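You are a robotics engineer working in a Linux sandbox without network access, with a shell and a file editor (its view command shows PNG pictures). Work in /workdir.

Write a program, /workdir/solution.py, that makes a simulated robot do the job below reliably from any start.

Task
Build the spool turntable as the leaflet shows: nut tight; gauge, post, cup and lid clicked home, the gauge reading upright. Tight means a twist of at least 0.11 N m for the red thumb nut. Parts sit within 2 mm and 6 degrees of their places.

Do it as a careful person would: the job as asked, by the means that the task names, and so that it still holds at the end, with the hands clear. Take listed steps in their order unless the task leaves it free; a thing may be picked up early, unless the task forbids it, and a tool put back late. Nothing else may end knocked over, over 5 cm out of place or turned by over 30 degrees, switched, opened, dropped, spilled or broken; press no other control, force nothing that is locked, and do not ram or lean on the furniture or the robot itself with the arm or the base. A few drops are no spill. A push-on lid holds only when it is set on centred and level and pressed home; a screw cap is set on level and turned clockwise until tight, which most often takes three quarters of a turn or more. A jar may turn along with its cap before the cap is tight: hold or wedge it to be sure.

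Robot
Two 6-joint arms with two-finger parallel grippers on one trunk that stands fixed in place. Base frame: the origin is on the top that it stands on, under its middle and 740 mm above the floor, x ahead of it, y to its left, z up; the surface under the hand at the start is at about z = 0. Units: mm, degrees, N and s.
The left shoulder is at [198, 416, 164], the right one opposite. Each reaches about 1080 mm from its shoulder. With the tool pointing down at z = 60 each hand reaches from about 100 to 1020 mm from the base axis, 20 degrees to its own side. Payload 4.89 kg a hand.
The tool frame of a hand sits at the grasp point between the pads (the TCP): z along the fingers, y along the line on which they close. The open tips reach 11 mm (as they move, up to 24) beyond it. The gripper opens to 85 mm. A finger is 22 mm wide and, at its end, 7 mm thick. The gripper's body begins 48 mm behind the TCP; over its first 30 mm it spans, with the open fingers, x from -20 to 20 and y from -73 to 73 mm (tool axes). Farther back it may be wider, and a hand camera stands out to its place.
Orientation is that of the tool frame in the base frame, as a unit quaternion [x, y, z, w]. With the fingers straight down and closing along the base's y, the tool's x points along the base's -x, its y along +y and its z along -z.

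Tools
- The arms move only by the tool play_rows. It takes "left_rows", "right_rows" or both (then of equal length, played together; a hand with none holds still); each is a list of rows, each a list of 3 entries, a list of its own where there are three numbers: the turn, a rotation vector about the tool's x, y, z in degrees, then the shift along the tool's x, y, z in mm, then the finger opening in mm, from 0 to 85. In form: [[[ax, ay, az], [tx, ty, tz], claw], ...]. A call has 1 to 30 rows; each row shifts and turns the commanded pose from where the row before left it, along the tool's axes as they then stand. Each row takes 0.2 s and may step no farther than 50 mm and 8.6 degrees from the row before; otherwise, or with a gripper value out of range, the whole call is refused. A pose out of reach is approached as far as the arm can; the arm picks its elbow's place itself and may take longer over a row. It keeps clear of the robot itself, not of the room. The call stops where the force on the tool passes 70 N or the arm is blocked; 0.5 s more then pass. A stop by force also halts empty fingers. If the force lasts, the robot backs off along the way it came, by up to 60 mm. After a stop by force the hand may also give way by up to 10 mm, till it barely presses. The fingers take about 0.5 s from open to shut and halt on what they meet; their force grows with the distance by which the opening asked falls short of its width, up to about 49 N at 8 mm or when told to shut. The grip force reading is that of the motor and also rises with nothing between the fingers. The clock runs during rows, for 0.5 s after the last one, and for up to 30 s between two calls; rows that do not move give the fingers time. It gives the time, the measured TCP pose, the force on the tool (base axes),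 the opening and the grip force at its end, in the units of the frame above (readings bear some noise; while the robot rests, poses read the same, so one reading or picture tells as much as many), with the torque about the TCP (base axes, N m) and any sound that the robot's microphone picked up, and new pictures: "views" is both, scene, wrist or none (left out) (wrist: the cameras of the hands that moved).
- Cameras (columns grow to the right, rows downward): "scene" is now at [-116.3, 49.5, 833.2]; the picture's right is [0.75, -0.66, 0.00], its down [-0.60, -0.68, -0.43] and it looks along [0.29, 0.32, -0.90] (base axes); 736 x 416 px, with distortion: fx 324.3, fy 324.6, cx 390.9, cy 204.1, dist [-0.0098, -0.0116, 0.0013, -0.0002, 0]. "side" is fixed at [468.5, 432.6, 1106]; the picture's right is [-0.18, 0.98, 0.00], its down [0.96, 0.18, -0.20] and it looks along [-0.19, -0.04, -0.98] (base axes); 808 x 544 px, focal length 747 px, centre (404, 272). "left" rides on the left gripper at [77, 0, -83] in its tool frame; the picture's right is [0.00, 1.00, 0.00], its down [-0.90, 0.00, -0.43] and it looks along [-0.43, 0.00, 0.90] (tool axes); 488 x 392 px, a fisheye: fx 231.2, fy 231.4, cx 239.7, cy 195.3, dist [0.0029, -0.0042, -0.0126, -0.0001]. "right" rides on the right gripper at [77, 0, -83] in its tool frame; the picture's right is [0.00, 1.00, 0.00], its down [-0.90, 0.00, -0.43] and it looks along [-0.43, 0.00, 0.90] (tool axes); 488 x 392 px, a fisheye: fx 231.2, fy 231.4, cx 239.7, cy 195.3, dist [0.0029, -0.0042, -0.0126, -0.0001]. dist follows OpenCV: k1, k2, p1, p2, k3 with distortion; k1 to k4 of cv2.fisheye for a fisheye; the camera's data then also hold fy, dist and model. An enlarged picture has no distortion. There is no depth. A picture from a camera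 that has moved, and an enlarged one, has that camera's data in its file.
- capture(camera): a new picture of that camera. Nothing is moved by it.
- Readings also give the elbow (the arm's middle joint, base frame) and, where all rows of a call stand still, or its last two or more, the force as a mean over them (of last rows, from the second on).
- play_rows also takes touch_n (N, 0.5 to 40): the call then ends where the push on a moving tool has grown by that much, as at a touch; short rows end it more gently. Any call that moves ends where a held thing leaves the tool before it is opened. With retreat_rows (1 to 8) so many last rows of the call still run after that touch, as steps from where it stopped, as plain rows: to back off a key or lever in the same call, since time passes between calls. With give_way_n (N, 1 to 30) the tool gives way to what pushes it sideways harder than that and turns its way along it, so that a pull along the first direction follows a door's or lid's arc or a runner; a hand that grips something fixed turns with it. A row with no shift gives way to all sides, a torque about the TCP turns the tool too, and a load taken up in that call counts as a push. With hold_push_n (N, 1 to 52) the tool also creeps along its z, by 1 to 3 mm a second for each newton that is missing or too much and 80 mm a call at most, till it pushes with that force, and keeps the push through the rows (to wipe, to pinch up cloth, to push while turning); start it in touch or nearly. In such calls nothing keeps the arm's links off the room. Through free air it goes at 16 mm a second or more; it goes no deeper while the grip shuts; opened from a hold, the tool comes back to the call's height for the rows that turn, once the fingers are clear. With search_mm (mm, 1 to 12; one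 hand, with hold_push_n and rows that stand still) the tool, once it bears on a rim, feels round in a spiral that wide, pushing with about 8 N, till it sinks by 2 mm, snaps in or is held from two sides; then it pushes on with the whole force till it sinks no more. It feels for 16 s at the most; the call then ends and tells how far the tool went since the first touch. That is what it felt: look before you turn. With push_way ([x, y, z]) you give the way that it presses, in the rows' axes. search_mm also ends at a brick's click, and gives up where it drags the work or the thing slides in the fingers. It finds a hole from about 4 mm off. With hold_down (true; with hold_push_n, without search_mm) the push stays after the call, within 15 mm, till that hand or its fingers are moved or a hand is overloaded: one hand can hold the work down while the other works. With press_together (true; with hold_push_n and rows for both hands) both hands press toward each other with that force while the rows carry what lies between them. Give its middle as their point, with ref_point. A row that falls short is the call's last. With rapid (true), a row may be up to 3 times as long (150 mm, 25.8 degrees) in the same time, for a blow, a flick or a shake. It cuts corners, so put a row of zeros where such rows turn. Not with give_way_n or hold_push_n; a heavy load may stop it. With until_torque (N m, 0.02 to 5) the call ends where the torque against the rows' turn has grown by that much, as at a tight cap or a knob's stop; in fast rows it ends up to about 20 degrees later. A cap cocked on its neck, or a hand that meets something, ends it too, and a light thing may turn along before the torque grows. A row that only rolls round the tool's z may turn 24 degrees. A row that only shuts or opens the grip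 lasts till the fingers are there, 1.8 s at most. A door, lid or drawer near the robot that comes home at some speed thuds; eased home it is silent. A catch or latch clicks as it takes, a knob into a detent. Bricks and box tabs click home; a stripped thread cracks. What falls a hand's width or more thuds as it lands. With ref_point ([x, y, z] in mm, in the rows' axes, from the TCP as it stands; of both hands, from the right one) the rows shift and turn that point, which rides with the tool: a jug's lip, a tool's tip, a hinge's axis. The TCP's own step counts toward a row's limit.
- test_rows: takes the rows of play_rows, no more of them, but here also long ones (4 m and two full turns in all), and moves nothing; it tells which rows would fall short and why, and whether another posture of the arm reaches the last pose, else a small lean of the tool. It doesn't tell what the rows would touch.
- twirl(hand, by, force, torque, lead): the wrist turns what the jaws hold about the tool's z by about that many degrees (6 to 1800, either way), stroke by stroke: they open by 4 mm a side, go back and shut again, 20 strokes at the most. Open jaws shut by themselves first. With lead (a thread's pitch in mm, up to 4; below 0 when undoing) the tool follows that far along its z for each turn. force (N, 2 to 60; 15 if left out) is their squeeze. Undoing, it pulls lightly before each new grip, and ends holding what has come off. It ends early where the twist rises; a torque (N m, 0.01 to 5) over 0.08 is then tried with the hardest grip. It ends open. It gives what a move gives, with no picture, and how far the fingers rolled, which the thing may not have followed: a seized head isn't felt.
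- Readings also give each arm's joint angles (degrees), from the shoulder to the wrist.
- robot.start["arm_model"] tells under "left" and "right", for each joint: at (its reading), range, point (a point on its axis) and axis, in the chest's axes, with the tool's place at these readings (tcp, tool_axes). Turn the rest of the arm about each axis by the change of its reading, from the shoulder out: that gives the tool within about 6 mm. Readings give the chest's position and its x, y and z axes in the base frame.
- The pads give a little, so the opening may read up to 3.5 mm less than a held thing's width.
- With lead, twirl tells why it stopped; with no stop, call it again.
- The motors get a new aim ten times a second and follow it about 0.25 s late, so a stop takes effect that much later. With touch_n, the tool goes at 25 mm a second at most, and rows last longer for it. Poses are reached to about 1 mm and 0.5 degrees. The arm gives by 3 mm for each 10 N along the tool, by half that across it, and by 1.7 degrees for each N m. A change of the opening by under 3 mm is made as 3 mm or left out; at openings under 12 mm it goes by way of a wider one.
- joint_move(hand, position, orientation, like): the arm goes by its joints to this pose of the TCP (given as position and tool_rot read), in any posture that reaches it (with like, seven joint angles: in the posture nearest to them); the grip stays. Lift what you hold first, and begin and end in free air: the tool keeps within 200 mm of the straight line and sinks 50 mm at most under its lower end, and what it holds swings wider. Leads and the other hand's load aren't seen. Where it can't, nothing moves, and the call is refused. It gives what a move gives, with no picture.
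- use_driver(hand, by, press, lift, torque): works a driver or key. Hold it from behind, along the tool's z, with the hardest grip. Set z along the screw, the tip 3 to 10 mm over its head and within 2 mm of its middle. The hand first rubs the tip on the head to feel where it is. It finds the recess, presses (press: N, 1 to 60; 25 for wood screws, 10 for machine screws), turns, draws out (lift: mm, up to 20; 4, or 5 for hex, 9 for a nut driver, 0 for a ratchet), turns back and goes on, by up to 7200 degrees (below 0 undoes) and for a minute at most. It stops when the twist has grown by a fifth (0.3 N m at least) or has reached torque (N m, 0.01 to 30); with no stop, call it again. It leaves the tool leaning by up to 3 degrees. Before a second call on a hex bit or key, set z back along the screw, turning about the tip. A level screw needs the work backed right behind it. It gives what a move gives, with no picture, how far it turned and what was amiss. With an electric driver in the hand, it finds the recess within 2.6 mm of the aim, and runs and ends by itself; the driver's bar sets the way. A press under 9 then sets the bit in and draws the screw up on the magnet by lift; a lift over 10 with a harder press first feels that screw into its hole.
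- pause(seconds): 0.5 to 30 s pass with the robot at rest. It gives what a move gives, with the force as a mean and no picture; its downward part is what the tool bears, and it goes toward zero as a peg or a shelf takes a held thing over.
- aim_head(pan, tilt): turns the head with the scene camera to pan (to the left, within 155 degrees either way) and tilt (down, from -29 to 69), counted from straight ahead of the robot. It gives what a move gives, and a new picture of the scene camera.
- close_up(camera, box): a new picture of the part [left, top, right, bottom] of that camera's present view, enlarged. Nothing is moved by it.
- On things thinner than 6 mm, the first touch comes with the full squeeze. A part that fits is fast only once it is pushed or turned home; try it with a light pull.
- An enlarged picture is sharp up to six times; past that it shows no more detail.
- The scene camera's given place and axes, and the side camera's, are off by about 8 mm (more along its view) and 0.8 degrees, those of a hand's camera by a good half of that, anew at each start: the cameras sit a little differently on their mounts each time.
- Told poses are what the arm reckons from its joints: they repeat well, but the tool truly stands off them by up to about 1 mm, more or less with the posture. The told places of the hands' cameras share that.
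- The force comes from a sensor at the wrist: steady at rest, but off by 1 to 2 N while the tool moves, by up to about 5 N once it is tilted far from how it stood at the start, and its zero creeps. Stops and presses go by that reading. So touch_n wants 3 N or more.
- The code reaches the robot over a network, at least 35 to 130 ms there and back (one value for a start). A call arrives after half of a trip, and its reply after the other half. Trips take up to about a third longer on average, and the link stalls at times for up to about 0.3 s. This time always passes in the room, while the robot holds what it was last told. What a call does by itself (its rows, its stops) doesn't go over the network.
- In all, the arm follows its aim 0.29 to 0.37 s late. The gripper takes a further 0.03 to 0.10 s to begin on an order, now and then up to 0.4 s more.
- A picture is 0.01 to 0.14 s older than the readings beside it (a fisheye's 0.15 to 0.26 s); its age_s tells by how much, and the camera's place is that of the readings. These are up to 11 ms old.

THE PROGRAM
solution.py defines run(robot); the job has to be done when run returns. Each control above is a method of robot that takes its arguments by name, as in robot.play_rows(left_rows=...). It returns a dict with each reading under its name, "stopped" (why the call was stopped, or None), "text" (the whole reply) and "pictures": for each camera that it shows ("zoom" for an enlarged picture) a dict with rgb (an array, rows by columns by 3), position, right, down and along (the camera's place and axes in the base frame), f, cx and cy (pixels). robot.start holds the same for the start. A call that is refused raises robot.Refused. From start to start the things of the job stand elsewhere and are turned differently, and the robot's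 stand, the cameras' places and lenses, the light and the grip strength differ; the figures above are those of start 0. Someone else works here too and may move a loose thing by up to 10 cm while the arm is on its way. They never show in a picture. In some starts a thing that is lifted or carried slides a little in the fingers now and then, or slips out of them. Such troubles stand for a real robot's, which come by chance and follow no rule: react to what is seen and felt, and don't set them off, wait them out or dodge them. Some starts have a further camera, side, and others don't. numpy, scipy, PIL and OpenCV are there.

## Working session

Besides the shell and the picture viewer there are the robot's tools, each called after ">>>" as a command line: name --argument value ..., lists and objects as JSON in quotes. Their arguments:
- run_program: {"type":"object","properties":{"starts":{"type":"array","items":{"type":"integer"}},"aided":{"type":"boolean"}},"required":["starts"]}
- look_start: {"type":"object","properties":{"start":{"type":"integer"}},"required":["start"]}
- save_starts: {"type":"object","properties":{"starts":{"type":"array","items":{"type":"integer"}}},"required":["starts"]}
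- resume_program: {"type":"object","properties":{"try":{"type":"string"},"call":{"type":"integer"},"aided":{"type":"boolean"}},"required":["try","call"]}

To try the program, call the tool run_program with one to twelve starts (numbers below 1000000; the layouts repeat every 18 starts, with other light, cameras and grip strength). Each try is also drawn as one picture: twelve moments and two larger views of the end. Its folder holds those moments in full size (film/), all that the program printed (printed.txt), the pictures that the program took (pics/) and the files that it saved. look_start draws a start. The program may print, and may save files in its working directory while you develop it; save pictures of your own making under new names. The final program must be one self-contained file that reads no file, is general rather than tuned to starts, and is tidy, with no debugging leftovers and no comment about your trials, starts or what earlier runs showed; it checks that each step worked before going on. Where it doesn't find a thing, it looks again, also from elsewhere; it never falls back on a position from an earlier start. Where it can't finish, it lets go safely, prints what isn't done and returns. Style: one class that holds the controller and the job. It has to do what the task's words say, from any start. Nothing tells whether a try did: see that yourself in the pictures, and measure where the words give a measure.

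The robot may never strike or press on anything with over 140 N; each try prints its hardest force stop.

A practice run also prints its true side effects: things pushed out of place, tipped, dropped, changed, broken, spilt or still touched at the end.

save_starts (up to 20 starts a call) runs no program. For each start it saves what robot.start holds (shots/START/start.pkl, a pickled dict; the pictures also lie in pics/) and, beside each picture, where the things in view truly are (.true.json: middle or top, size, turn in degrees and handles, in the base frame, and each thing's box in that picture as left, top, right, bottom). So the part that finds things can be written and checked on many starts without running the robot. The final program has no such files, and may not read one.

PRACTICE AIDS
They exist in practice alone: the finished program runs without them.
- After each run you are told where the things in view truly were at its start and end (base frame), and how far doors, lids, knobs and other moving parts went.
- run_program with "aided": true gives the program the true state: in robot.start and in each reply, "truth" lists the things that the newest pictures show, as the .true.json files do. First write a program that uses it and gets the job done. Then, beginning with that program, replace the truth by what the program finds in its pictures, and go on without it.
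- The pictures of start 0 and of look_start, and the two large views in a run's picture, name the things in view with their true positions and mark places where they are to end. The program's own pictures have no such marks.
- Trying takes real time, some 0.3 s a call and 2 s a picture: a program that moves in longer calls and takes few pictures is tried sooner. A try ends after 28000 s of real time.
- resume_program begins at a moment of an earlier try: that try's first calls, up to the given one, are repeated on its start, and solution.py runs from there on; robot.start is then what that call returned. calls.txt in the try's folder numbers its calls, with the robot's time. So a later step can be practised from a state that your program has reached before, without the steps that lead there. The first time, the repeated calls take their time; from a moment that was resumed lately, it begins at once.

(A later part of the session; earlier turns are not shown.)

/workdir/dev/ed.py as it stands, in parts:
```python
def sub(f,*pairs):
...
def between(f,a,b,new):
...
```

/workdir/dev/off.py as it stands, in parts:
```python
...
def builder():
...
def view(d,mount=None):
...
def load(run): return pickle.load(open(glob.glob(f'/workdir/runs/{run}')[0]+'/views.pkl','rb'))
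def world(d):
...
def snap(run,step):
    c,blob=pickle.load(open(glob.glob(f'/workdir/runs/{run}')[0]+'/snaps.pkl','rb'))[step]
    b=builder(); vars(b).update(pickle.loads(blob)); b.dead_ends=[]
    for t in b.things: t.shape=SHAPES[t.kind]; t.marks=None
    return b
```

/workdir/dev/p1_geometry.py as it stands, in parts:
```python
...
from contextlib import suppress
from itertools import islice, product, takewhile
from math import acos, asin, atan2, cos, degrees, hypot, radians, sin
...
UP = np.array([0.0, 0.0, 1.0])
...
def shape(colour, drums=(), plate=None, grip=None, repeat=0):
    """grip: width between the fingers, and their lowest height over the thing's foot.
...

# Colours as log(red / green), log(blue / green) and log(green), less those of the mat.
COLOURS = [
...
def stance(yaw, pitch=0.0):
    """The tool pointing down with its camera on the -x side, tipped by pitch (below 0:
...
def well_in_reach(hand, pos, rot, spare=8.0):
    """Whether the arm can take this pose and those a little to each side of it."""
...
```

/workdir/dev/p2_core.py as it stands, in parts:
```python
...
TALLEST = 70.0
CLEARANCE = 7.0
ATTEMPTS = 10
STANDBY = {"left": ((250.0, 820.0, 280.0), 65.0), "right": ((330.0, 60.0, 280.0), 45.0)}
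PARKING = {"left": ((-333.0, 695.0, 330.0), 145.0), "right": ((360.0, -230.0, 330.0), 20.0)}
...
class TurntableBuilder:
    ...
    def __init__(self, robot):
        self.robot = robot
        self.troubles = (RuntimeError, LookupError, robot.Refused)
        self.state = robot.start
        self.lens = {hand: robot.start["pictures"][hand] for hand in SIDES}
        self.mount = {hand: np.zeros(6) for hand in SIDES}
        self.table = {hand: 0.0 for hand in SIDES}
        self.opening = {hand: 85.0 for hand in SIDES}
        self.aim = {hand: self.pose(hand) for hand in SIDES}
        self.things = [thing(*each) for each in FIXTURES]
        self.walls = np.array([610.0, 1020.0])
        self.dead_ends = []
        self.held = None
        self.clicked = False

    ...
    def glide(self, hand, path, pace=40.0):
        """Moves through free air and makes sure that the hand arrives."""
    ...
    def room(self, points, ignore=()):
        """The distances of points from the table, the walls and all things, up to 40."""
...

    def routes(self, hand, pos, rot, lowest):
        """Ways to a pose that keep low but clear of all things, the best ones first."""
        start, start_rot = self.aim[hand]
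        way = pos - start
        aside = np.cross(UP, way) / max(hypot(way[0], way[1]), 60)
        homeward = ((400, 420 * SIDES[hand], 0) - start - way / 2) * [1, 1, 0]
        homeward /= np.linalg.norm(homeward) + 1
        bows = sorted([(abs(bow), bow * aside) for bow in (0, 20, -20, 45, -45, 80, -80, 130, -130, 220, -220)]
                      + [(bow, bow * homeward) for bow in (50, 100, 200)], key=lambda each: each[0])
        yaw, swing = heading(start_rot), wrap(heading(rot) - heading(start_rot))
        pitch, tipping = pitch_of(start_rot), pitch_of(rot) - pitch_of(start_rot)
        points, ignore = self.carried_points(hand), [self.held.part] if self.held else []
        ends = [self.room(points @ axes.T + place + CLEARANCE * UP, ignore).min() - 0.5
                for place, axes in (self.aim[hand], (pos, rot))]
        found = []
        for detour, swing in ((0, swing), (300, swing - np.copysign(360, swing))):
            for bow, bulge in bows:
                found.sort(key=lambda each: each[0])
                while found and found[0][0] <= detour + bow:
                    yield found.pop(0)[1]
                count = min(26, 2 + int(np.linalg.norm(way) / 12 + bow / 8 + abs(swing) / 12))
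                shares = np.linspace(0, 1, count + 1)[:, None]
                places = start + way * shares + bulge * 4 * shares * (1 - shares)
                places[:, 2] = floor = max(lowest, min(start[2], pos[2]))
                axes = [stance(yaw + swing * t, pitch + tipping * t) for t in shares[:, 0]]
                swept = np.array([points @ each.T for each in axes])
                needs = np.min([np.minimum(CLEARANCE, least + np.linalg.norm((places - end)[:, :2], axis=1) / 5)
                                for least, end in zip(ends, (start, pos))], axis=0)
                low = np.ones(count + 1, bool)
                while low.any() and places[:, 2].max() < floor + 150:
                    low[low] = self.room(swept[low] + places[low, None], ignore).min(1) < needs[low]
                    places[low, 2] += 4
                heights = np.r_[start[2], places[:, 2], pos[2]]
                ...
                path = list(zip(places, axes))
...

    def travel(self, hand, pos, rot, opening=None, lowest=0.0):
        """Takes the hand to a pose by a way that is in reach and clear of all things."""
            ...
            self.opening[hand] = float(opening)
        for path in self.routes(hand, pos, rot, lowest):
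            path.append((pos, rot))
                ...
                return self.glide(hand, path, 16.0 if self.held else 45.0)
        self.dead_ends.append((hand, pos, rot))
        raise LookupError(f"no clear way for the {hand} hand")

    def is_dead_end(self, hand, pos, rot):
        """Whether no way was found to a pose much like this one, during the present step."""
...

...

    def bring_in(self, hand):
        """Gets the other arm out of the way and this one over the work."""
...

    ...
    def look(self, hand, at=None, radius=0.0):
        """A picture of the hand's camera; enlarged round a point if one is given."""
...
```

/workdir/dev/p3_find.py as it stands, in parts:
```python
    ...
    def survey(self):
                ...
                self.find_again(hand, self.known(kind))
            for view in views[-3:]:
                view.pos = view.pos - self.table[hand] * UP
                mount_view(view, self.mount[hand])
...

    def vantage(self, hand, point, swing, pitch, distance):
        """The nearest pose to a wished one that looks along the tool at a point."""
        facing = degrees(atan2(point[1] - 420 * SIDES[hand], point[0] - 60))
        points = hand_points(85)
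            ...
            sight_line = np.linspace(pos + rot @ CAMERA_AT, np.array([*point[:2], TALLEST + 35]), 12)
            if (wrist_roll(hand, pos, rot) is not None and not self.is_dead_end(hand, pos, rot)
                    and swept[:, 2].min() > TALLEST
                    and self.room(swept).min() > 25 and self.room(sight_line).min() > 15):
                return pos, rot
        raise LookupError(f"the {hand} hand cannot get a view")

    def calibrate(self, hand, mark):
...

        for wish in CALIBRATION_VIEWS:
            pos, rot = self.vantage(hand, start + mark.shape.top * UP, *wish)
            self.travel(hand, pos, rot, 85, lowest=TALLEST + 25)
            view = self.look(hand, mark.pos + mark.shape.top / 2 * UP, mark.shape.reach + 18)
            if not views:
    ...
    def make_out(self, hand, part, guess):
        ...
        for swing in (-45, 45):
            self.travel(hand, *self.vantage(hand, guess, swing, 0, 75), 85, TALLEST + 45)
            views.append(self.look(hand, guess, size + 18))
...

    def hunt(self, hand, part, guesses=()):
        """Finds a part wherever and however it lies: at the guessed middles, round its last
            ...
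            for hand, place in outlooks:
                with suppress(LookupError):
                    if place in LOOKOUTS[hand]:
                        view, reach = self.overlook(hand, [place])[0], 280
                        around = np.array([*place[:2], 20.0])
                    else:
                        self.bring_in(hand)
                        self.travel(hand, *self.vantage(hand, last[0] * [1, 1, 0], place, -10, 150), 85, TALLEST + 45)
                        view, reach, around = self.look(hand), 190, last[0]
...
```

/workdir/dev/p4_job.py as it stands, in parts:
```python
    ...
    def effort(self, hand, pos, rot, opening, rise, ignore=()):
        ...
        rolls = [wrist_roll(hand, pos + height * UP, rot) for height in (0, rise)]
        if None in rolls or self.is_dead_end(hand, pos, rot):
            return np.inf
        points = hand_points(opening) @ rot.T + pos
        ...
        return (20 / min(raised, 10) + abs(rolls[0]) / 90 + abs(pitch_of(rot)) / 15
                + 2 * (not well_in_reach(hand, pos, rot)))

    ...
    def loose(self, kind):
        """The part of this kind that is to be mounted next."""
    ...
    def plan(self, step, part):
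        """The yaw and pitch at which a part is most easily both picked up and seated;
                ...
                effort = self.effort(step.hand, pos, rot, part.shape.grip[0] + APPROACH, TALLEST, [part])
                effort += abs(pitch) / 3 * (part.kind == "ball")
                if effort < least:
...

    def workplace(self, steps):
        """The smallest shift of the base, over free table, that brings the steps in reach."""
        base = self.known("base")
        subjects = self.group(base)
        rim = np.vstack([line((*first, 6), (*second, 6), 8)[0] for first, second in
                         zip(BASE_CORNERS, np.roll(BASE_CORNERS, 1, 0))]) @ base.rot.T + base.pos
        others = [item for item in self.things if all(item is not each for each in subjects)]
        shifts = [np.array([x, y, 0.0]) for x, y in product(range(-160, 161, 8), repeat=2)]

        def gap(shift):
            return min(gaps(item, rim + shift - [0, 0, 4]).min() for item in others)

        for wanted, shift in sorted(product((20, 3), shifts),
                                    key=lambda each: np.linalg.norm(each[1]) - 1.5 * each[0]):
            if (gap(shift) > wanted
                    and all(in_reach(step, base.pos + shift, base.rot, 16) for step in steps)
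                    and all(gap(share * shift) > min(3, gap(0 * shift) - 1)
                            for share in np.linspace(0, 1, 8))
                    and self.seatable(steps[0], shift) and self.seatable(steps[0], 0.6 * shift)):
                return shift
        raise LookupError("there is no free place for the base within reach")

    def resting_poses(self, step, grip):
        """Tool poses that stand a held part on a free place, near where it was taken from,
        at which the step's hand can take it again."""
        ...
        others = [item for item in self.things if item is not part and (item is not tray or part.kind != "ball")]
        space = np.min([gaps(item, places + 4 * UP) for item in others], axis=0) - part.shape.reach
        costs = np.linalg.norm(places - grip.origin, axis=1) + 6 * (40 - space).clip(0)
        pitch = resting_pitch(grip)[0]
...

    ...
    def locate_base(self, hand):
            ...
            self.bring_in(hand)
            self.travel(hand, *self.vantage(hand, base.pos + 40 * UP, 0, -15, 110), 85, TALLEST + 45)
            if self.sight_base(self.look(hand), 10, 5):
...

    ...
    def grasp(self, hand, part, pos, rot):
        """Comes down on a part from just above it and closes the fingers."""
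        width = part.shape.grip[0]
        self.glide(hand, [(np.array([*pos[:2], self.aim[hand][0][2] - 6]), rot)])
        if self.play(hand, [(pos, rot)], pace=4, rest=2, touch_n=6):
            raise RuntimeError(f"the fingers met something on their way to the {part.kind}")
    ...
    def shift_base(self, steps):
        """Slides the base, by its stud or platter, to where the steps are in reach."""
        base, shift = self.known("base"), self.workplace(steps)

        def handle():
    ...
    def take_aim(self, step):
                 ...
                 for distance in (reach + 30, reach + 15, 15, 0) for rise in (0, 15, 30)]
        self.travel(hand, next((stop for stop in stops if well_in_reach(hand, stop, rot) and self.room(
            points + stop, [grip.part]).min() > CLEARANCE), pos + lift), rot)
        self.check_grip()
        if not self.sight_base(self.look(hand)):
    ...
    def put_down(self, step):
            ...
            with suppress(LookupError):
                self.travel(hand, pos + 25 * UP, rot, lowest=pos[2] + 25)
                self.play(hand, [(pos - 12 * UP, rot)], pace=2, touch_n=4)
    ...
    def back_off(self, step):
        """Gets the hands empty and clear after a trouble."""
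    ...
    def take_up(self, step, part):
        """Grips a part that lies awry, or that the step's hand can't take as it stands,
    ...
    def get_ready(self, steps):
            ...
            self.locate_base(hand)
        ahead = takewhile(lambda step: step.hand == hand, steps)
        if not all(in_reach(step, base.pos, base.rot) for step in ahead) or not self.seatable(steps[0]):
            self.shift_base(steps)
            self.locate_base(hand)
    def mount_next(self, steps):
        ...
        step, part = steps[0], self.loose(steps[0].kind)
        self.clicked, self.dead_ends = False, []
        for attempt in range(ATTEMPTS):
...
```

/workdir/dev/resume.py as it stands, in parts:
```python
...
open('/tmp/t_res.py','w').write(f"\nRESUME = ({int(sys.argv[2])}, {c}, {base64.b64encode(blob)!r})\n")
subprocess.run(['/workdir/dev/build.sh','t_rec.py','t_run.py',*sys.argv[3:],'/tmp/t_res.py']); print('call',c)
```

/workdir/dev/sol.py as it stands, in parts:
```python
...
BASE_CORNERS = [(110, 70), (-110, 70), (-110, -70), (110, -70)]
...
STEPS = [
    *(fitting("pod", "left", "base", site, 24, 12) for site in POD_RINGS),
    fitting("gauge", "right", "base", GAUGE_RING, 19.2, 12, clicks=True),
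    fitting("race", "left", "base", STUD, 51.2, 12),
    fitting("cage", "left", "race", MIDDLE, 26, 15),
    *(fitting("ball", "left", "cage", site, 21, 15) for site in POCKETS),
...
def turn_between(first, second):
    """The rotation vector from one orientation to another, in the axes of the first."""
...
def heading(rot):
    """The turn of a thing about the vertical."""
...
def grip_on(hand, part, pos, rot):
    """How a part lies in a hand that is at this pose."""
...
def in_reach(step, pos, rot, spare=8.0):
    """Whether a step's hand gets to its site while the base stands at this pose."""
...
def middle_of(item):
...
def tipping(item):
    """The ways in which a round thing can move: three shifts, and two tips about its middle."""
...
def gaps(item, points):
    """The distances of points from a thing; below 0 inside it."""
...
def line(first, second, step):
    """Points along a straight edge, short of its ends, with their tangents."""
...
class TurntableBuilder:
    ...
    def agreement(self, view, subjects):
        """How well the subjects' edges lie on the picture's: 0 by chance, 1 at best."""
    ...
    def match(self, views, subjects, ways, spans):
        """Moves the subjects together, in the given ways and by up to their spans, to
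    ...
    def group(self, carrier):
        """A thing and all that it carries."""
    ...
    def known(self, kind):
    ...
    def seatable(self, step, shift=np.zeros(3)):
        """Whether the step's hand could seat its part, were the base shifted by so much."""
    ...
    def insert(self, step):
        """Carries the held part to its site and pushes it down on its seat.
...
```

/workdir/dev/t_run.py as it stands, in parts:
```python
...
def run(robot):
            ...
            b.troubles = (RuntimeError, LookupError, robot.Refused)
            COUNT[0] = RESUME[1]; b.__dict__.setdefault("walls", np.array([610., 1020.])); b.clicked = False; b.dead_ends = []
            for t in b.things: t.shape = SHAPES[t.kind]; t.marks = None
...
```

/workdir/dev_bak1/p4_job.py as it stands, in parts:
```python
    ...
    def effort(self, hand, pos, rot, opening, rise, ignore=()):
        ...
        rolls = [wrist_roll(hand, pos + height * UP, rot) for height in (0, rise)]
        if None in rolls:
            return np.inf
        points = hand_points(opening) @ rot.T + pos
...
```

View /tmp/a.png

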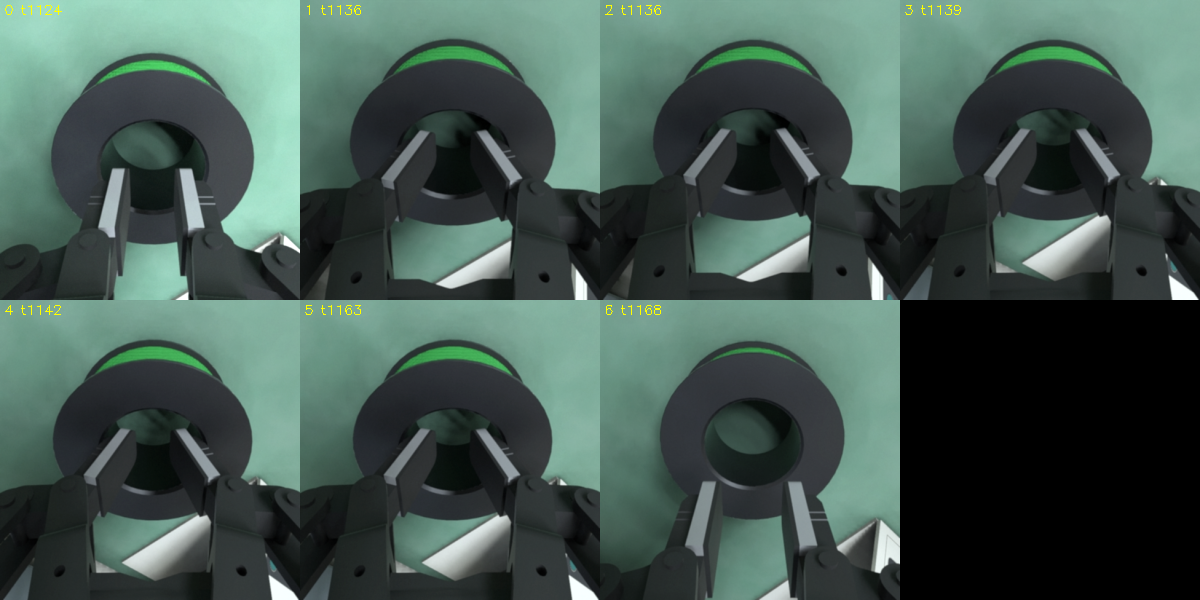

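```bash
cd /workdir/dev && cat > /tmp/c4.py <<'EOF'
import sys; sys.path.insert(0,'/workdir/dev')
from off import *
b=builder()
for run in ['029_start121','029_start126','029_start128','029_start123','029_start124','029_start127']:
    D=load(run); n=0
    for i,d in enumerate(D):
        if d['at'] is None: continue
        b.things=world(d); h=[t for t in b.things if t.isheld and t.kind=='spool']
        if not h or np.linalg.norm(middle_of(h[0])-d['at'])>2: continue
        p=h[0]; v=view(d); g0=grip_on('right',p,v.pos,v.rot)
        if p.pos[2]<3 or n>3: continue
        n+=1
        pivot=p.pos+p.rot@(0,0,42.5)-v.rot[:,1]*50; axis=np.cross(v.rot[:,1],p.rot[:,2])
        way=np.r_[np.cross(np.radians(axis),p.pos-pivot),axis]
        s0=b.agreement(v,[p]); s1=b.match([v],[p],way[None],(12,)); t1=turn_between(g0.rot.T,(v.rot.T@p.rot).T)
        s2=b.match([v],[p],tipping(p),(2,2,2,4,4)); g=grip_on('right',p,v.pos,v.rot)
        print(run[-3:],d['t'],round(s0,2),round(s1,2),t1,round(s2,2),g.pos-g0.pos,turn_between(g0.rot.T,g.rot.T),d['opening'])
EOF
python3 /tmp/c4.py; grep -h "grip spool" ../runs/029_start127/log.txt ../runs/029_start124/log.txt; python3 lg.py 029_start128 17 17 | grep -v "strangers\|^ \[\|base\|plan\|sight" | cut -c1-150 | tail -22
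```

```text
121 1144.2 0.31 0.52 [-3.37 -0.    0.61] 0.84 [-1.18 -2.43  3.31] [-3.87  3.86  0.87] 25.2
121 1220.0 0.34 0.55 [-2.89 -0.    0.5 ] 0.86 [-0.95 -2.2   2.74] [-3.49  3.05  0.73] 25.2
121 1297.1 0.21 0.36 [-9.9  -0.    1.74] 0.84 [-2.5  -4.04  4.71] [-5.69  5.4   1.48] 24.8
121 1373.1 0.31 0.49 [-2.58  0.    0.46] 0.84 [-1.14 -2.35  3.12] [-3.85  3.62  0.84] 25.2
126 1260.7 0.15 0.24 [-4.17 -0.    0.72] 0.46 [-3.45 -3.67  6.16] [-4.06 10.31  1.3 ] 24.9
126 1334.4 0.17 0.37 [-2.61  0.    0.46] 0.66 [-1.14 -2.37  2.95] [-3.72  3.51  0.79] 25.2
126 1409.7 0.18 0.38 [-2.33 -0.    0.41] 0.66 [-0.96 -2.12  2.81] [-3.48  2.99  0.74] 25.2
126 1484.3 0.18 0.38 [-2.31 -0.    0.41] 0.66 [-0.95 -2.    2.94] [-3.34  2.96  0.71] 25.2
128 1318.0 0.28 0.51 [-2.41 -0.    0.41] 0.73 [-0.3  -1.69  2.19] [-2.72  2.23  0.55] 25.2
128 1401.1 0.32 0.49 [-2.51 -0.    0.44] 0.72 [-0.84 -1.88  2.18] [-2.92  2.31  0.61] 24.8
128 1488.5 0.23 0.42 [-2.96  0.    0.52] 0.76 [-0.84 -2.39  3.25] [-3.89  3.36  0.82] 25.2
128 1573.1 0.24 0.32 [-7.26  0.    1.26] 0.76 [-2.5  -3.1   3.34] [-4.53  4.8   1.13] 24.8
123 1334.3 0.77 0.79 [-0.23  0.    0.04] 0.79 [-0.03  0.03  0.6 ] [-0.34 -0.16  0.06] 25.5
123 1338.4 0.76 0.77 [-0.13 -0.    0.02] 0.77 [-0.04  0.    0.51] [-0.25 -0.1   0.04] 25.5
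123 1344.9 0.77 0.77 [-0.27 -0.    0.05] 0.77 [ 0.16 -0.08  0.52] [-0.38 -0.25  0.07] 25.5
124 1548.1 0.79 0.79 [-0.1   0.    0.02] 0.8 [ 0.31 -0.02  0.13] [ 0.05 -0.39 -0.01] 26.0
124 1552.0 0.75 0.75 [-0.12 -0.    0.02] 0.75 [ 0.33 -0.05  0.14] [-0.08 -0.43  0.01] 26.0
124 1558.2 0.79 0.78 [-0.18  0.    0.03] 0.8 [ 0.3  -0.14  0.13] [-0.16 -0.36  0.02] 26.0
127 1189.6 0.73 0.74 [-0.13  0.    0.02] 0.75 [ 0.08 -0.07  0.4 ] [-0.39 -0.34  0.07] 25.7
127 1193.5 0.71 0.72 [-0.12 -0.    0.02] 0.74 [ 0.09 -0.12  0.36] [-0.44 -0.34  0.08] 25.7
127 1199.9 0.76 0.76 [-0.31  0.    0.05] 0.77 [ 0.13 -0.17  0.4 ] [-0.49 -0.32  0.09] 25.7
   NOTE #586 1116s grip spool 0.0 38.8 [-0.4 -0.4  1. ] [ 0.4  -0.61  1.21]
   NOTE #616 1177s grip spool 25.7 47.4 [ 0.3 -0.4  2.3] [ 0.43 -0.18  0.31]
   NOTE #797 1530s grip spool 26.0 39.7 [ 0.6 -0.6  2.4] [-0.01  0.09  1.14]
  File "solution.py", line 1002, in overlook
    self.travel(hand, np.array([x, y, 285.0]), stance(yaw), 85, lowest=285)
    ~~~~~~~~~~~^^^^^^^^^^^^^^^^^^^^^^^^^^^^^^^^^^^^^^^^^^^^^^^^^^^^^^^^^^^^
  File "solution.py", line 811, in travel
    raise LookupError(f"no clear way for the {hand} hand")
LookupError: no clear way for the right hand

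During handling of the above exception, another exception occurred:

Traceback (most recent call last):
  File "solution.py", line 1883, in run
    b.run()
    ~~~~~^^
  File "solution.py", line 1800, in run
    done = self.mount_next(steps)
  File "solution.py", line 1789, in mount_next
    self.note('TROUBLE', trouble)
    ~~~~~~~~~^^^^^^^^^^^^^^^^^^^^
  File "solution.py", line 1854, in note
    if len(TROUBLES) > 12: raise SystemError('too many troubles')
                           ^^^^^^^^^^^^^^^^^^^^^^^^^^^^^^^^^^^^^^
SystemError: too many troubles
```

```bash
cd /workdir/dev && python3 lg.py 029_start128 17 17 -a | grep -v "strangers\|^ \[\| base \|plan\|sight" | cut -c1-250 | sed -n '/1573s/,/1685s/p' | head -50; cat > /tmp/c5.py <<'EOF'
import sys; sys.path.insert(0,'/workdir/dev')
from off import *
for run,k in (('029_start120',0),('029_start122',11)):
    b=snap(run,k); base=b.known('base'); steps=STEPS[k:]
    print(run,base.pos,heading(base.rot),[(s.kind) for s in steps if not in_reach(s,base.pos,base.rot)],[(s.kind) for s in steps if not in_reach(s,base.pos,base.rot,16)],b.seatable(steps[0]))
    subjects=b.group(base); others=[t for t in b.things if all(t is not e for e in subjects)]
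    rim = np.vstack([line((*f, 6), (*s, 6), 8)[0] for f, s in zip(BASE_CORNERS, np.roll(BASE_CORNERS, 1, 0))]) @ base.rot.T + base.pos
    print([(t.kind,t.pos[:2].round().tolist()) for t in others if t.kind!='ball'])
    for y in range(-80,33,8):
        row=''
        for x in range(-40,161,8):
            sh=np.array([x,y,0.]); g=min(gaps(t,rim+sh-[0,0,4]).min() for t in others)
            row+= '#' if g<3 else 'O' if all(in_reach(s,base.pos+sh,base.rot,16) for s in steps) else 'o' if all(in_reach(s,base.pos+sh,base.rot,8) for s in steps) else '.'
        print(f'{y:4d}',row)
EOF
python3 /tmp/c5.py
```

```text
#788 1573s in hand 0.26 0.57 [-2.69 -0. 4.44] 5.0 24.8
#788 1573s TROUBLE the spool has slid in the fingers
 at mount_next:1785 > insert:1601 > take_aim:1586 > check_grip:1461 RuntimeError
#789 1575.0  right: 5, claw 0.0 -> [363.2, 453.9, 133.0] F[1.1, 0.8, -1.9] T[-0.14, 0.14, -0.01] w24.8 g46.6 
#791 1585.0  right: 30, claw 0.0 -> [311.7, 178.3, 72.1] F[1.0, 0.7, -2.2] T[-0.12, 0.13, -0.02] w24.8 g46.9 
#792 1588.6  right: 20, claw 0.0 -> [440.8, 91.7, 72.0] F[1.0, 0.7, -0.9] T[-0.1, 0.15, -0.01] w0.0 g36.1 stop=stopped in row 16 (right hand): the held thing left the tool; the commanded pose is now the measured one  | stopped in row 16 (right hand):
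#792 1589s TROUBLE the spool slipped out of the fingers
 at mount_next:1773 > recover:1736 > back_off:1706 > put_down:1694 > travel:809 > glide:712 > play:703 RuntimeError
#793 1590.1  right: 3, claw 7.0 -> [440.8, 91.6, 72.0] F[0.7, 1.0, -0.5] T[-0.13, 0.09, -0.02] w8.0 g0.1 
#794 1592.4  right: 8, claw 7.0 -> [440.4, 91.5, 124.6] F[0.6, 0.3, -0.7] T[-0.02, 0.09, -0.04] w8.0 g0.0 
#796 1599.2  right: 30, claw 85.0 -> [281.8, 419.9, 149.0] F[0.3, -0.1, -0.4] T[0.03, 0.03, -0.03] w84.8 g0.0 
#797 1600.1  right: 1, claw 85.0 -> [281.9, 419.9, 149.0] F[0.4, 0.0, -0.3] T[0.03, 0.05, -0.04] w84.8 g0.0 
#800 1607.2  right: 30, claw 85.0 -> [424.9, 124.3, 150.0] F[0.6, 0.6, -0.2] T[-0.06, 0.1, -0.02] w84.8 g0.2 
#801 1608.1  right: 1, claw 85.0 -> [424.9, 124.4, 150.1] F[0.6, 0.7, -0.2] T[-0.1, 0.08, -0.03] w84.8 g0.1 
#804 1611.5  right: 11, claw 85.0 -> [424.7, 124.1, 97.0] F[0.7, 0.5, -0.3] T[-0.04, 0.11, -0.01] w84.8 g0.1 
#807 1617.0  right: 23, claw 85.0 -> [424.8, 123.9, 97.4] F[0.9, 0.5, -0.3] T[-0.05, 0.12, -0.01] w84.8 g0.1 
#808 1617s made out spool 0.58 [397.79 138.65 0.02] [-0.05 0.01 1. ] [(0.58, 0), (-0.02, 30), (-0.11, 10), (-0.27, 10), (-1.07, 20)]
#810 1625.9  right: 13, claw 38.0 -> [420.6, 111.3, 85.9] F[0.6, 0.6, -0.1] T[-0.07, 0.08, -0.01] w38.4 g0.0 
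#812 1627.5  right: 4, claw 38.0 -> [420.5, 111.3, 80.1] F[0.7, 0.9, -0.8] T[-0.09, 0.1, -0.01] w38.4 g0.0 
#813 1630.6  right: 12, claw 38.0, touch_n: 6 -> [420.7, 111.7, 44.2] F[0.2, 0.6, 0.2] T[-0.08, 0.06, -0.02] w38.4 g0.1 
#814 1632.1  right: 3, claw 0.0 -> [421.3, 111.4, 44.4] F[0.3, 1.5, 0.5] T[-0.11, 0.2, -0.06] w26.0 g46.8 
#815 1633.2  right: 2, claw 0.0 -> [421.3, 111.4, 44.4] F[0.7, 1.8, 0.2] T[-0.15, 0.22, -0.06] w26.0 g46.6 
#815 1633s grip spool 26.0 46.6 [0.7 1.8 0.2] [0.94 0.04 0.94]
#817 1633s marks 433 0.9
#819 1646.3  right: 30, claw 0.0 -> [270.2, 324.2, 108.9] F[0.6, 0.8, -2.7] T[-0.14, 0.05, -0.03] w25.6 g47.1 
#820 1651.2  right: 21, claw 0.0 -> [364.4, 454.9, 118.0] F[1.0, 0.4, -1.7] T[-0.11, 0.12, -0.01] w25.6 g46.7 
#821 1652.6  right: 4, claw 0.0 -> [363.9, 455.5, 116.4] F[1.1, 0.9, -1.8] T[-0.15, 0.16, -0.01] w25.6 g46.7 
#822 1653s in hand 0.18 0.62 [ 1.25 -0. 6.35] 2.0 25.6
#822 1653s TROUBLE the spool has slid in the fingers
 at mount_next:1785 > insert:1601 > take_aim:1586 > check_grip:1461 RuntimeError
#823 1654.5  right: 5, claw 0.0 -> [363.8, 455.8, 131.2] F[1.1, 0.5, -1.9] T[-0.12, 0.14, 0.0] w25.6 g47.0 
#825 1664.5  right: 30, claw 0.0 -> [299.8, 185.7, 71.0] F[0.8, 0.6, -2.1] T[-0.15, 0.13, -0.04] w24.8 g46.5   | heard: pop
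#826 1668.7  right: 18, claw 0.0 -> [414.8, 106.2, 71.1] F[1.0, 0.1, -1.1] T[-0.15, 0.1, -0.03] w24.8 g46.4 
#827 1670.2  right: 4, claw 0.0 -> [413.1, 106.3, 70.5] F[1.9, 1.0, 1.3] T[-0.05, 0.03, -0.1] w24.8 g46.9 
#828 1671.3  right: 19, claw 0.0, touch_n: 4 -> [413.1, 106.2, 70.5] F[1.0, 0.4, 0.6] T[-0.08, 0.12, -0.05] w24.8 g47.4 stop=stopped in row 3 (right hand): touch  | stopped in row 3 (right hand): touch
#828 1671s put down [413.17 106. 44.75] 10.0 [-0.07 0.2 25.74]
#829 1672.8  right: 3, claw 31.8 -> [413.1, 106.3, 70.4] F[0.6, 0.7, -0.3] T[-0.1, 0.13, -0.02] w32.0 g0.0 
#830 1675.1  right: 8, claw 31.8 -> [413.5, 106.5, 125.0] F[0.3, 0.3, -0.5] T[-0.05, 0.08, -0.02] w32.0 g0.1 
#832 1681.9  right: 30, claw 85.0 -> [282.2, 420.7, 149.9] F[0.4, 0.1, -0.5] T[-0.01, 0.05, -0.02] w84.8 g0.1 
#833 1682.7  right: 1, claw 85.0 -> [282.2, 420.7, 149.9] F[0.6, 0.0, -0.8] T[0.01, 0.08, -0.02] w84.8 g0.1 
#834 1683s TROUBLE no clear way for the right hand
 at mount_next:1773 > recover:1737 > locate_base:1431 > find_again:1039 > overlook:1002 > travel:811 LookupError
#836 1685.4  right: 7, claw 85.0 -> [282.2, 420.7, 149.9] F[0.4, 0.0, -0.8] T[-0.01, 0.05, -0.02] w84.8 g0.0 
#837 1685s TROUBLE no clear way for the right hand
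029_start120 [248.98 429.96   0.  ] -68.45975493192819 ['nut'] ['nut'] False
[('column', [60.0, 420.0]), ('column', [60.0, -420.0]), ('mast', [0.0, 0.0]), ('leaflet', [459.0, 496.0]), ('tray', [296.0, 669.0]), ('spool', [365.0, 107.0]), ('platter', [95.0, 220.0]), ('race', [155.0, 638.0]), ('cage', [145.0, 776.0]), ('gauge', [117.0, 28.0]), ('pod', [384.0, 762.0]), ('pod', [257.0, 816.0]), ('cup', [209.0, 206.0]), ('lid', [206.0, 129.0]), ('felt', [265.0, 195.0]), ('nut', [85.0, 119.0]), ('post', [232.0, 271.0])]
 -80 #####..o##################
 -72 #####..###################
 -64 ####...###################
 -56 ####..###O################
 -48 #####.###O################
 -40 ########OO################
 -32 ########OO################
 -24 ##...##oOO################
 -16 ##......oo################
  -8 ##........################
   0 #.........################
   8 #.........################
  16 ..........################
  24 ..........################
  32 ..........################
029_start122 [242.42 416.56   0.  ] -89.83627460399173 ['nut'] ['nut'] True
[('column', [60.0, 420.0]), ('column', [60.0, -420.0]), ('mast', [0.0, 0.0]), ('leaflet', [476.0, 474.0]), ('tray', [315.0, 651.0]), ('spool', [364.0, 102.0]), ('platter', [82.0, 227.0]), ('cup', [345.0, 328.0]), ('lid', [300.0, 253.0]), ('felt', [221.0, 166.0]), ('nut', [189.0, 79.0]), ('post', [226.0, 245.0])]
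 -80 #.####O######OO###########
 -72 #############OO###########
 -64 ##########################
 -56 ##########################
 -48 #.########################
 -40 #..#######################
 -32 #......#####OOO###########
 -24 #......#####OOO###########
 -16 #......#####OOO###########
  -8 #......#####OOO###########
   0 #......#####ooo###########
   8 #......###################
  16 #......###################
  24 #......###################
  32 #.......##################
```

```bash
cd /workdir/dev && cat > /tmp/e4.py <<'EOF'
import sys; sys.path.insert(0,'/workdir/dev')
from ed import *
sub('p2_core.py',
('CLEARANCE = 7.0\n','CLEARANCE, LOAD_CLEARANCE, DOUBTFUL_CLEARANCE = 7.0, 11.0, 22.0\n'),
('def routes(self, hand, pos, rot, lowest):','def routes(self, hand, pos, rot, lowest, clearance):'),
('+ place + CLEARANCE * UP','+ place + clearance * UP'),
('np.minimum(CLEARANCE, least','np.minimum(clearance, least'),
('opening=None, lowest=0.0):','opening=None, lowest=0.0, clearance=CLEARANCE):'),
('self.routes(hand, pos, rot, lowest):','self.routes(hand, pos, rot, lowest, clearance):'),
('self.dead_ends.append((hand, pos, rot))','self.tried.append((hand, pos, rot, 20))'),
('self.dead_ends = []','self.tried = []'))
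between('p2_core.py','    def is_dead_end','    def bring_in','''    def misgiving(self, hand, pos, rot):
        """How much poses like this one have failed during the present step."""
        return sum(weight for other, place, axes, weight in self.tried
                   if hand == other and hypot(*(pos - place)[:2]) < 60 and np.trace(rot.T @ axes) > 2.9)

    def park(self, hand):
        if np.linalg.norm(self.aim[hand][0] - PARKING[hand][0]) > 5:
            for place, yaw in (STANDBY[hand], PARKING[hand]):
                self.travel(hand, np.array(place), stance(yaw), lowest=TALLEST + 60)

''')
sub('p3_find.py',
('''            self.travel(hand, np.array([x, y, 285.0]), stance(yaw), 85, lowest=285)
            views.append(self.look(hand))
''','''            with suppress(LookupError):
                self.travel(hand, np.array([x, y, 285.0]), stance(yaw), 85, TALLEST + 60)
                views.append(self.look(hand))
'''),
('''            for view in views[-3:]:
''','''            for view in (view for view in views if view.hand == hand):
'''),
('''            pos, rot = self.vantage(hand, start + mark.shape.top * UP, *wish)
            self.travel(hand, pos, rot, 85, lowest=TALLEST + 25)
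''','''            self.face(hand, start + mark.shape.top * UP, *wish)
'''),
('self.travel(hand, *self.vantage(hand, guess, swing, 0, 75), 85, TALLEST + 45)','self.face(hand, guess, swing, 0, 75)'),
('self.travel(hand, *self.vantage(hand, last[0] * [1, 1, 0], place, -10, 150), 85, TALLEST + 45)','self.face(hand, last[0] * [1, 1, 0], place, -10, 150)'),
('''    def vantage(self, hand, point, swing, pitch, distance):
        """The nearest pose to a wished one that looks along the tool at a point."""
''','''    def face(self, hand, point, swing, pitch, distance):
        """Takes the hand to look along the tool at a point, as nearly as may be from the
        side, slope and distance that are asked."""
'''),
('''is not None and not self.is_dead_end(hand, pos, rot)
''','''is not None and self.misgiving(hand, pos, rot) < 20
'''),
('''                return pos, rot
        raise LookupError(f"the {hand} hand cannot get a view")''','''                with suppress(LookupError):
                    return self.travel(hand, pos, rot, 85, TALLEST + 35)
        raise LookupError(f"the {hand} hand cannot get a view")'''))
sub('p4_job.py',
('''        if None in rolls or self.is_dead_end(hand, pos, rot):
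''','''        if None in rolls:
'''),
('''+ 2 * (not well_in_reach(hand, pos, rot)))''','''+ 2 * (not well_in_reach(hand, pos, rot)) + self.misgiving(hand, pos, rot))'''),
('''abs(pitch) / 3 * (part.kind == "ball")''','''abs(pitch) * (part.kind in ("ball", "spool"))'''),
('self.travel(hand, *self.vantage(hand, base.pos + 40 * UP, 0, -15, 110), 85, TALLEST + 45)','self.face(hand, base.pos + 40 * UP, 0, -15, 110)'),
('self.clicked, self.dead_ends = False, []','self.clicked, self.tried = False, []'),
('''        width = part.shape.grip[0]
        self.glide(''','''        width = part.shape.grip[0]
        self.tried.append((hand, pos, rot, 2))
        self.glide('''),
('''        self.travel(hand, next((stop for stop in stops if well_in_reach(hand, stop, rot) and self.room(
            points + stop, [grip.part]).min() > CLEARANCE), pos + lift), rot)
''','''        stops = [stop for stop in stops if well_in_reach(hand, stop, rot)
                 and self.room(points + stop, [grip.part]).min() > LOAD_CLEARANCE]
        self.travel(hand, (stops or [pos + lift])[0], rot, clearance=LOAD_CLEARANCE)
'''),
('lowest=pos[2] + 25)','clearance=DOUBTFUL_CLEARANCE)'),
('''        space = np.min([gaps(item, places + 4 * UP) for item in others], axis=0) - part.shape.reach
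''','''        space = np.min([gaps(item, places + 4 * UP) - 50 * (item.kind == "base" and part.kind != "ball")
                        for item in others], axis=0) - part.shape.reach
'''),
('''        base, shift = self.known("base"), self.workplace(steps)
''','''        base, (shift, in_the_way) = self.known("base"), self.workplace(steps)
        for part in in_the_way:
            step = next(step for step in steps if step.kind == part.kind)
            self.hunt(step.hand, part, [middle_of(part)])
            self.take_up(step, part)
            self.back_off(step)
            self.hunt(step.hand, part, [middle_of(part)])
'''),
('''        """Slides the base, by its stud or platter, to where the steps are in reach."""''','''        """Slides the base, by its stud or platter, to where the next steps are in reach.
        Loose parts in its way are stood aside first."""'''),
('''        ahead = takewhile(lambda step: step.hand == hand, steps)
        if not all(in_reach(step, base.pos, base.rot) for step in ahead) or not self.seatable(steps[0]):
''','''        if not all(in_reach(step, base.pos, base.rot) for step in run_of(steps)) or not self.seatable(steps[0]):
'''))
between('p4_job.py','    def workplace','    def resting_poses','''    def workplace(self, steps):
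        """The easiest shift of the base that brings the next steps, and if possible all, in
        reach; and the loose parts that are in its way."""
        base = self.known("base")
        rim = np.vstack([line((*first, 2), (*second, 2), 8)[0] for first, second in
                         zip(BASE_CORNERS, np.roll(BASE_CORNERS, 1, 0))]) @ base.rot.T + base.pos
        others = [item for item in self.things if item is not base and item.on is not base]
        best, least = None, np.inf
        for x, y in sorted(product(range(-120, 121, 8), repeat=2), key=np.linalg.norm):
            shift, cost = np.array([x, y, 0.0]), hypot(x, y)
            if cost < least and all(in_reach(step, base.pos + shift, base.rot, 14) for step in run_of(steps)):
                spaces = [gaps(item, rim + np.linspace(0, shift, 8)[:, None]).min(1) for item in others]
                struck = [space.min() < min(3, space[0] - 1) for space in spaces]
                cramp = max(20 - space[-1] for space, hit in zip(spaces, struck) if not hit)
                cost += 150 * sum(struck) + 1.5 * max(0, cramp)
                cost += 50 * (not all(in_reach(step, base.pos + shift, base.rot, 14) for step in steps))
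                if (cost < least and all(item.shape.grip for item in compress(others, struck))
                        and self.seatable(steps[0], shift) and self.seatable(steps[0], 0.6 * shift)):
                    best, least = (shift, list(compress(others, struck))), cost
        if best is None:
            raise LookupError("there is no free place for the base within reach")
        return best

''')
sub('p1_geometry.py',('import islice,','import compress, islice,'),
('''# Colours as log''','''
def run_of(steps):
    """The first steps, as far as one hand does them."""
    return list(takewhile(lambda step: step.hand == steps[0].hand, steps))


# Colours as log'''))
sub('t_run.py',('b.dead_ends = []','b.tried = []')); sub('off.py',('b.dead_ends=[]','b.tried=[]'))
EOF
python3 /tmp/e4.py && ./build.sh t_rec.py t_run.py && cat > /tmp/c5.py <<'EOF'
import sys; sys.path.insert(0,'/workdir/dev')
from off import *
for run,k in (('029_start120',0),('029_start122',11),('028_start112',10),('028_start110',11)):
    b=snap(run,k); t=time.time(); s,w=b.workplace(STEPS[k:]); print(run,s,[p.kind for p in w],round(time.time()-t,1))
for run in ('029_start121','029_start126','029_start128','029_start123'):
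    b=snap(run,17); b.note=lambda *w:print(*w); b.plan(STEPS[17],b.loose('spool'))
EOF
python3 /tmp/c5.py; python3 resume.py 029_start121 17
```

```text
029_start120 [24. 24.  0.] [] 11.2
029_start122 [ 24. -16.   0.] ['cup'] 9.8
028_start112 [ 48. -16.   0.] [] 1.9
028_start110 [ 24. -32.   0.] [] 1.4
plan spool (30, 0) 12.304272949885071
plan spool (30, 0) 12.221792366543474
plan spool (45, 0) 12.192817140199782
plan spool (45, 0) 12.276800787727984
call 570
```

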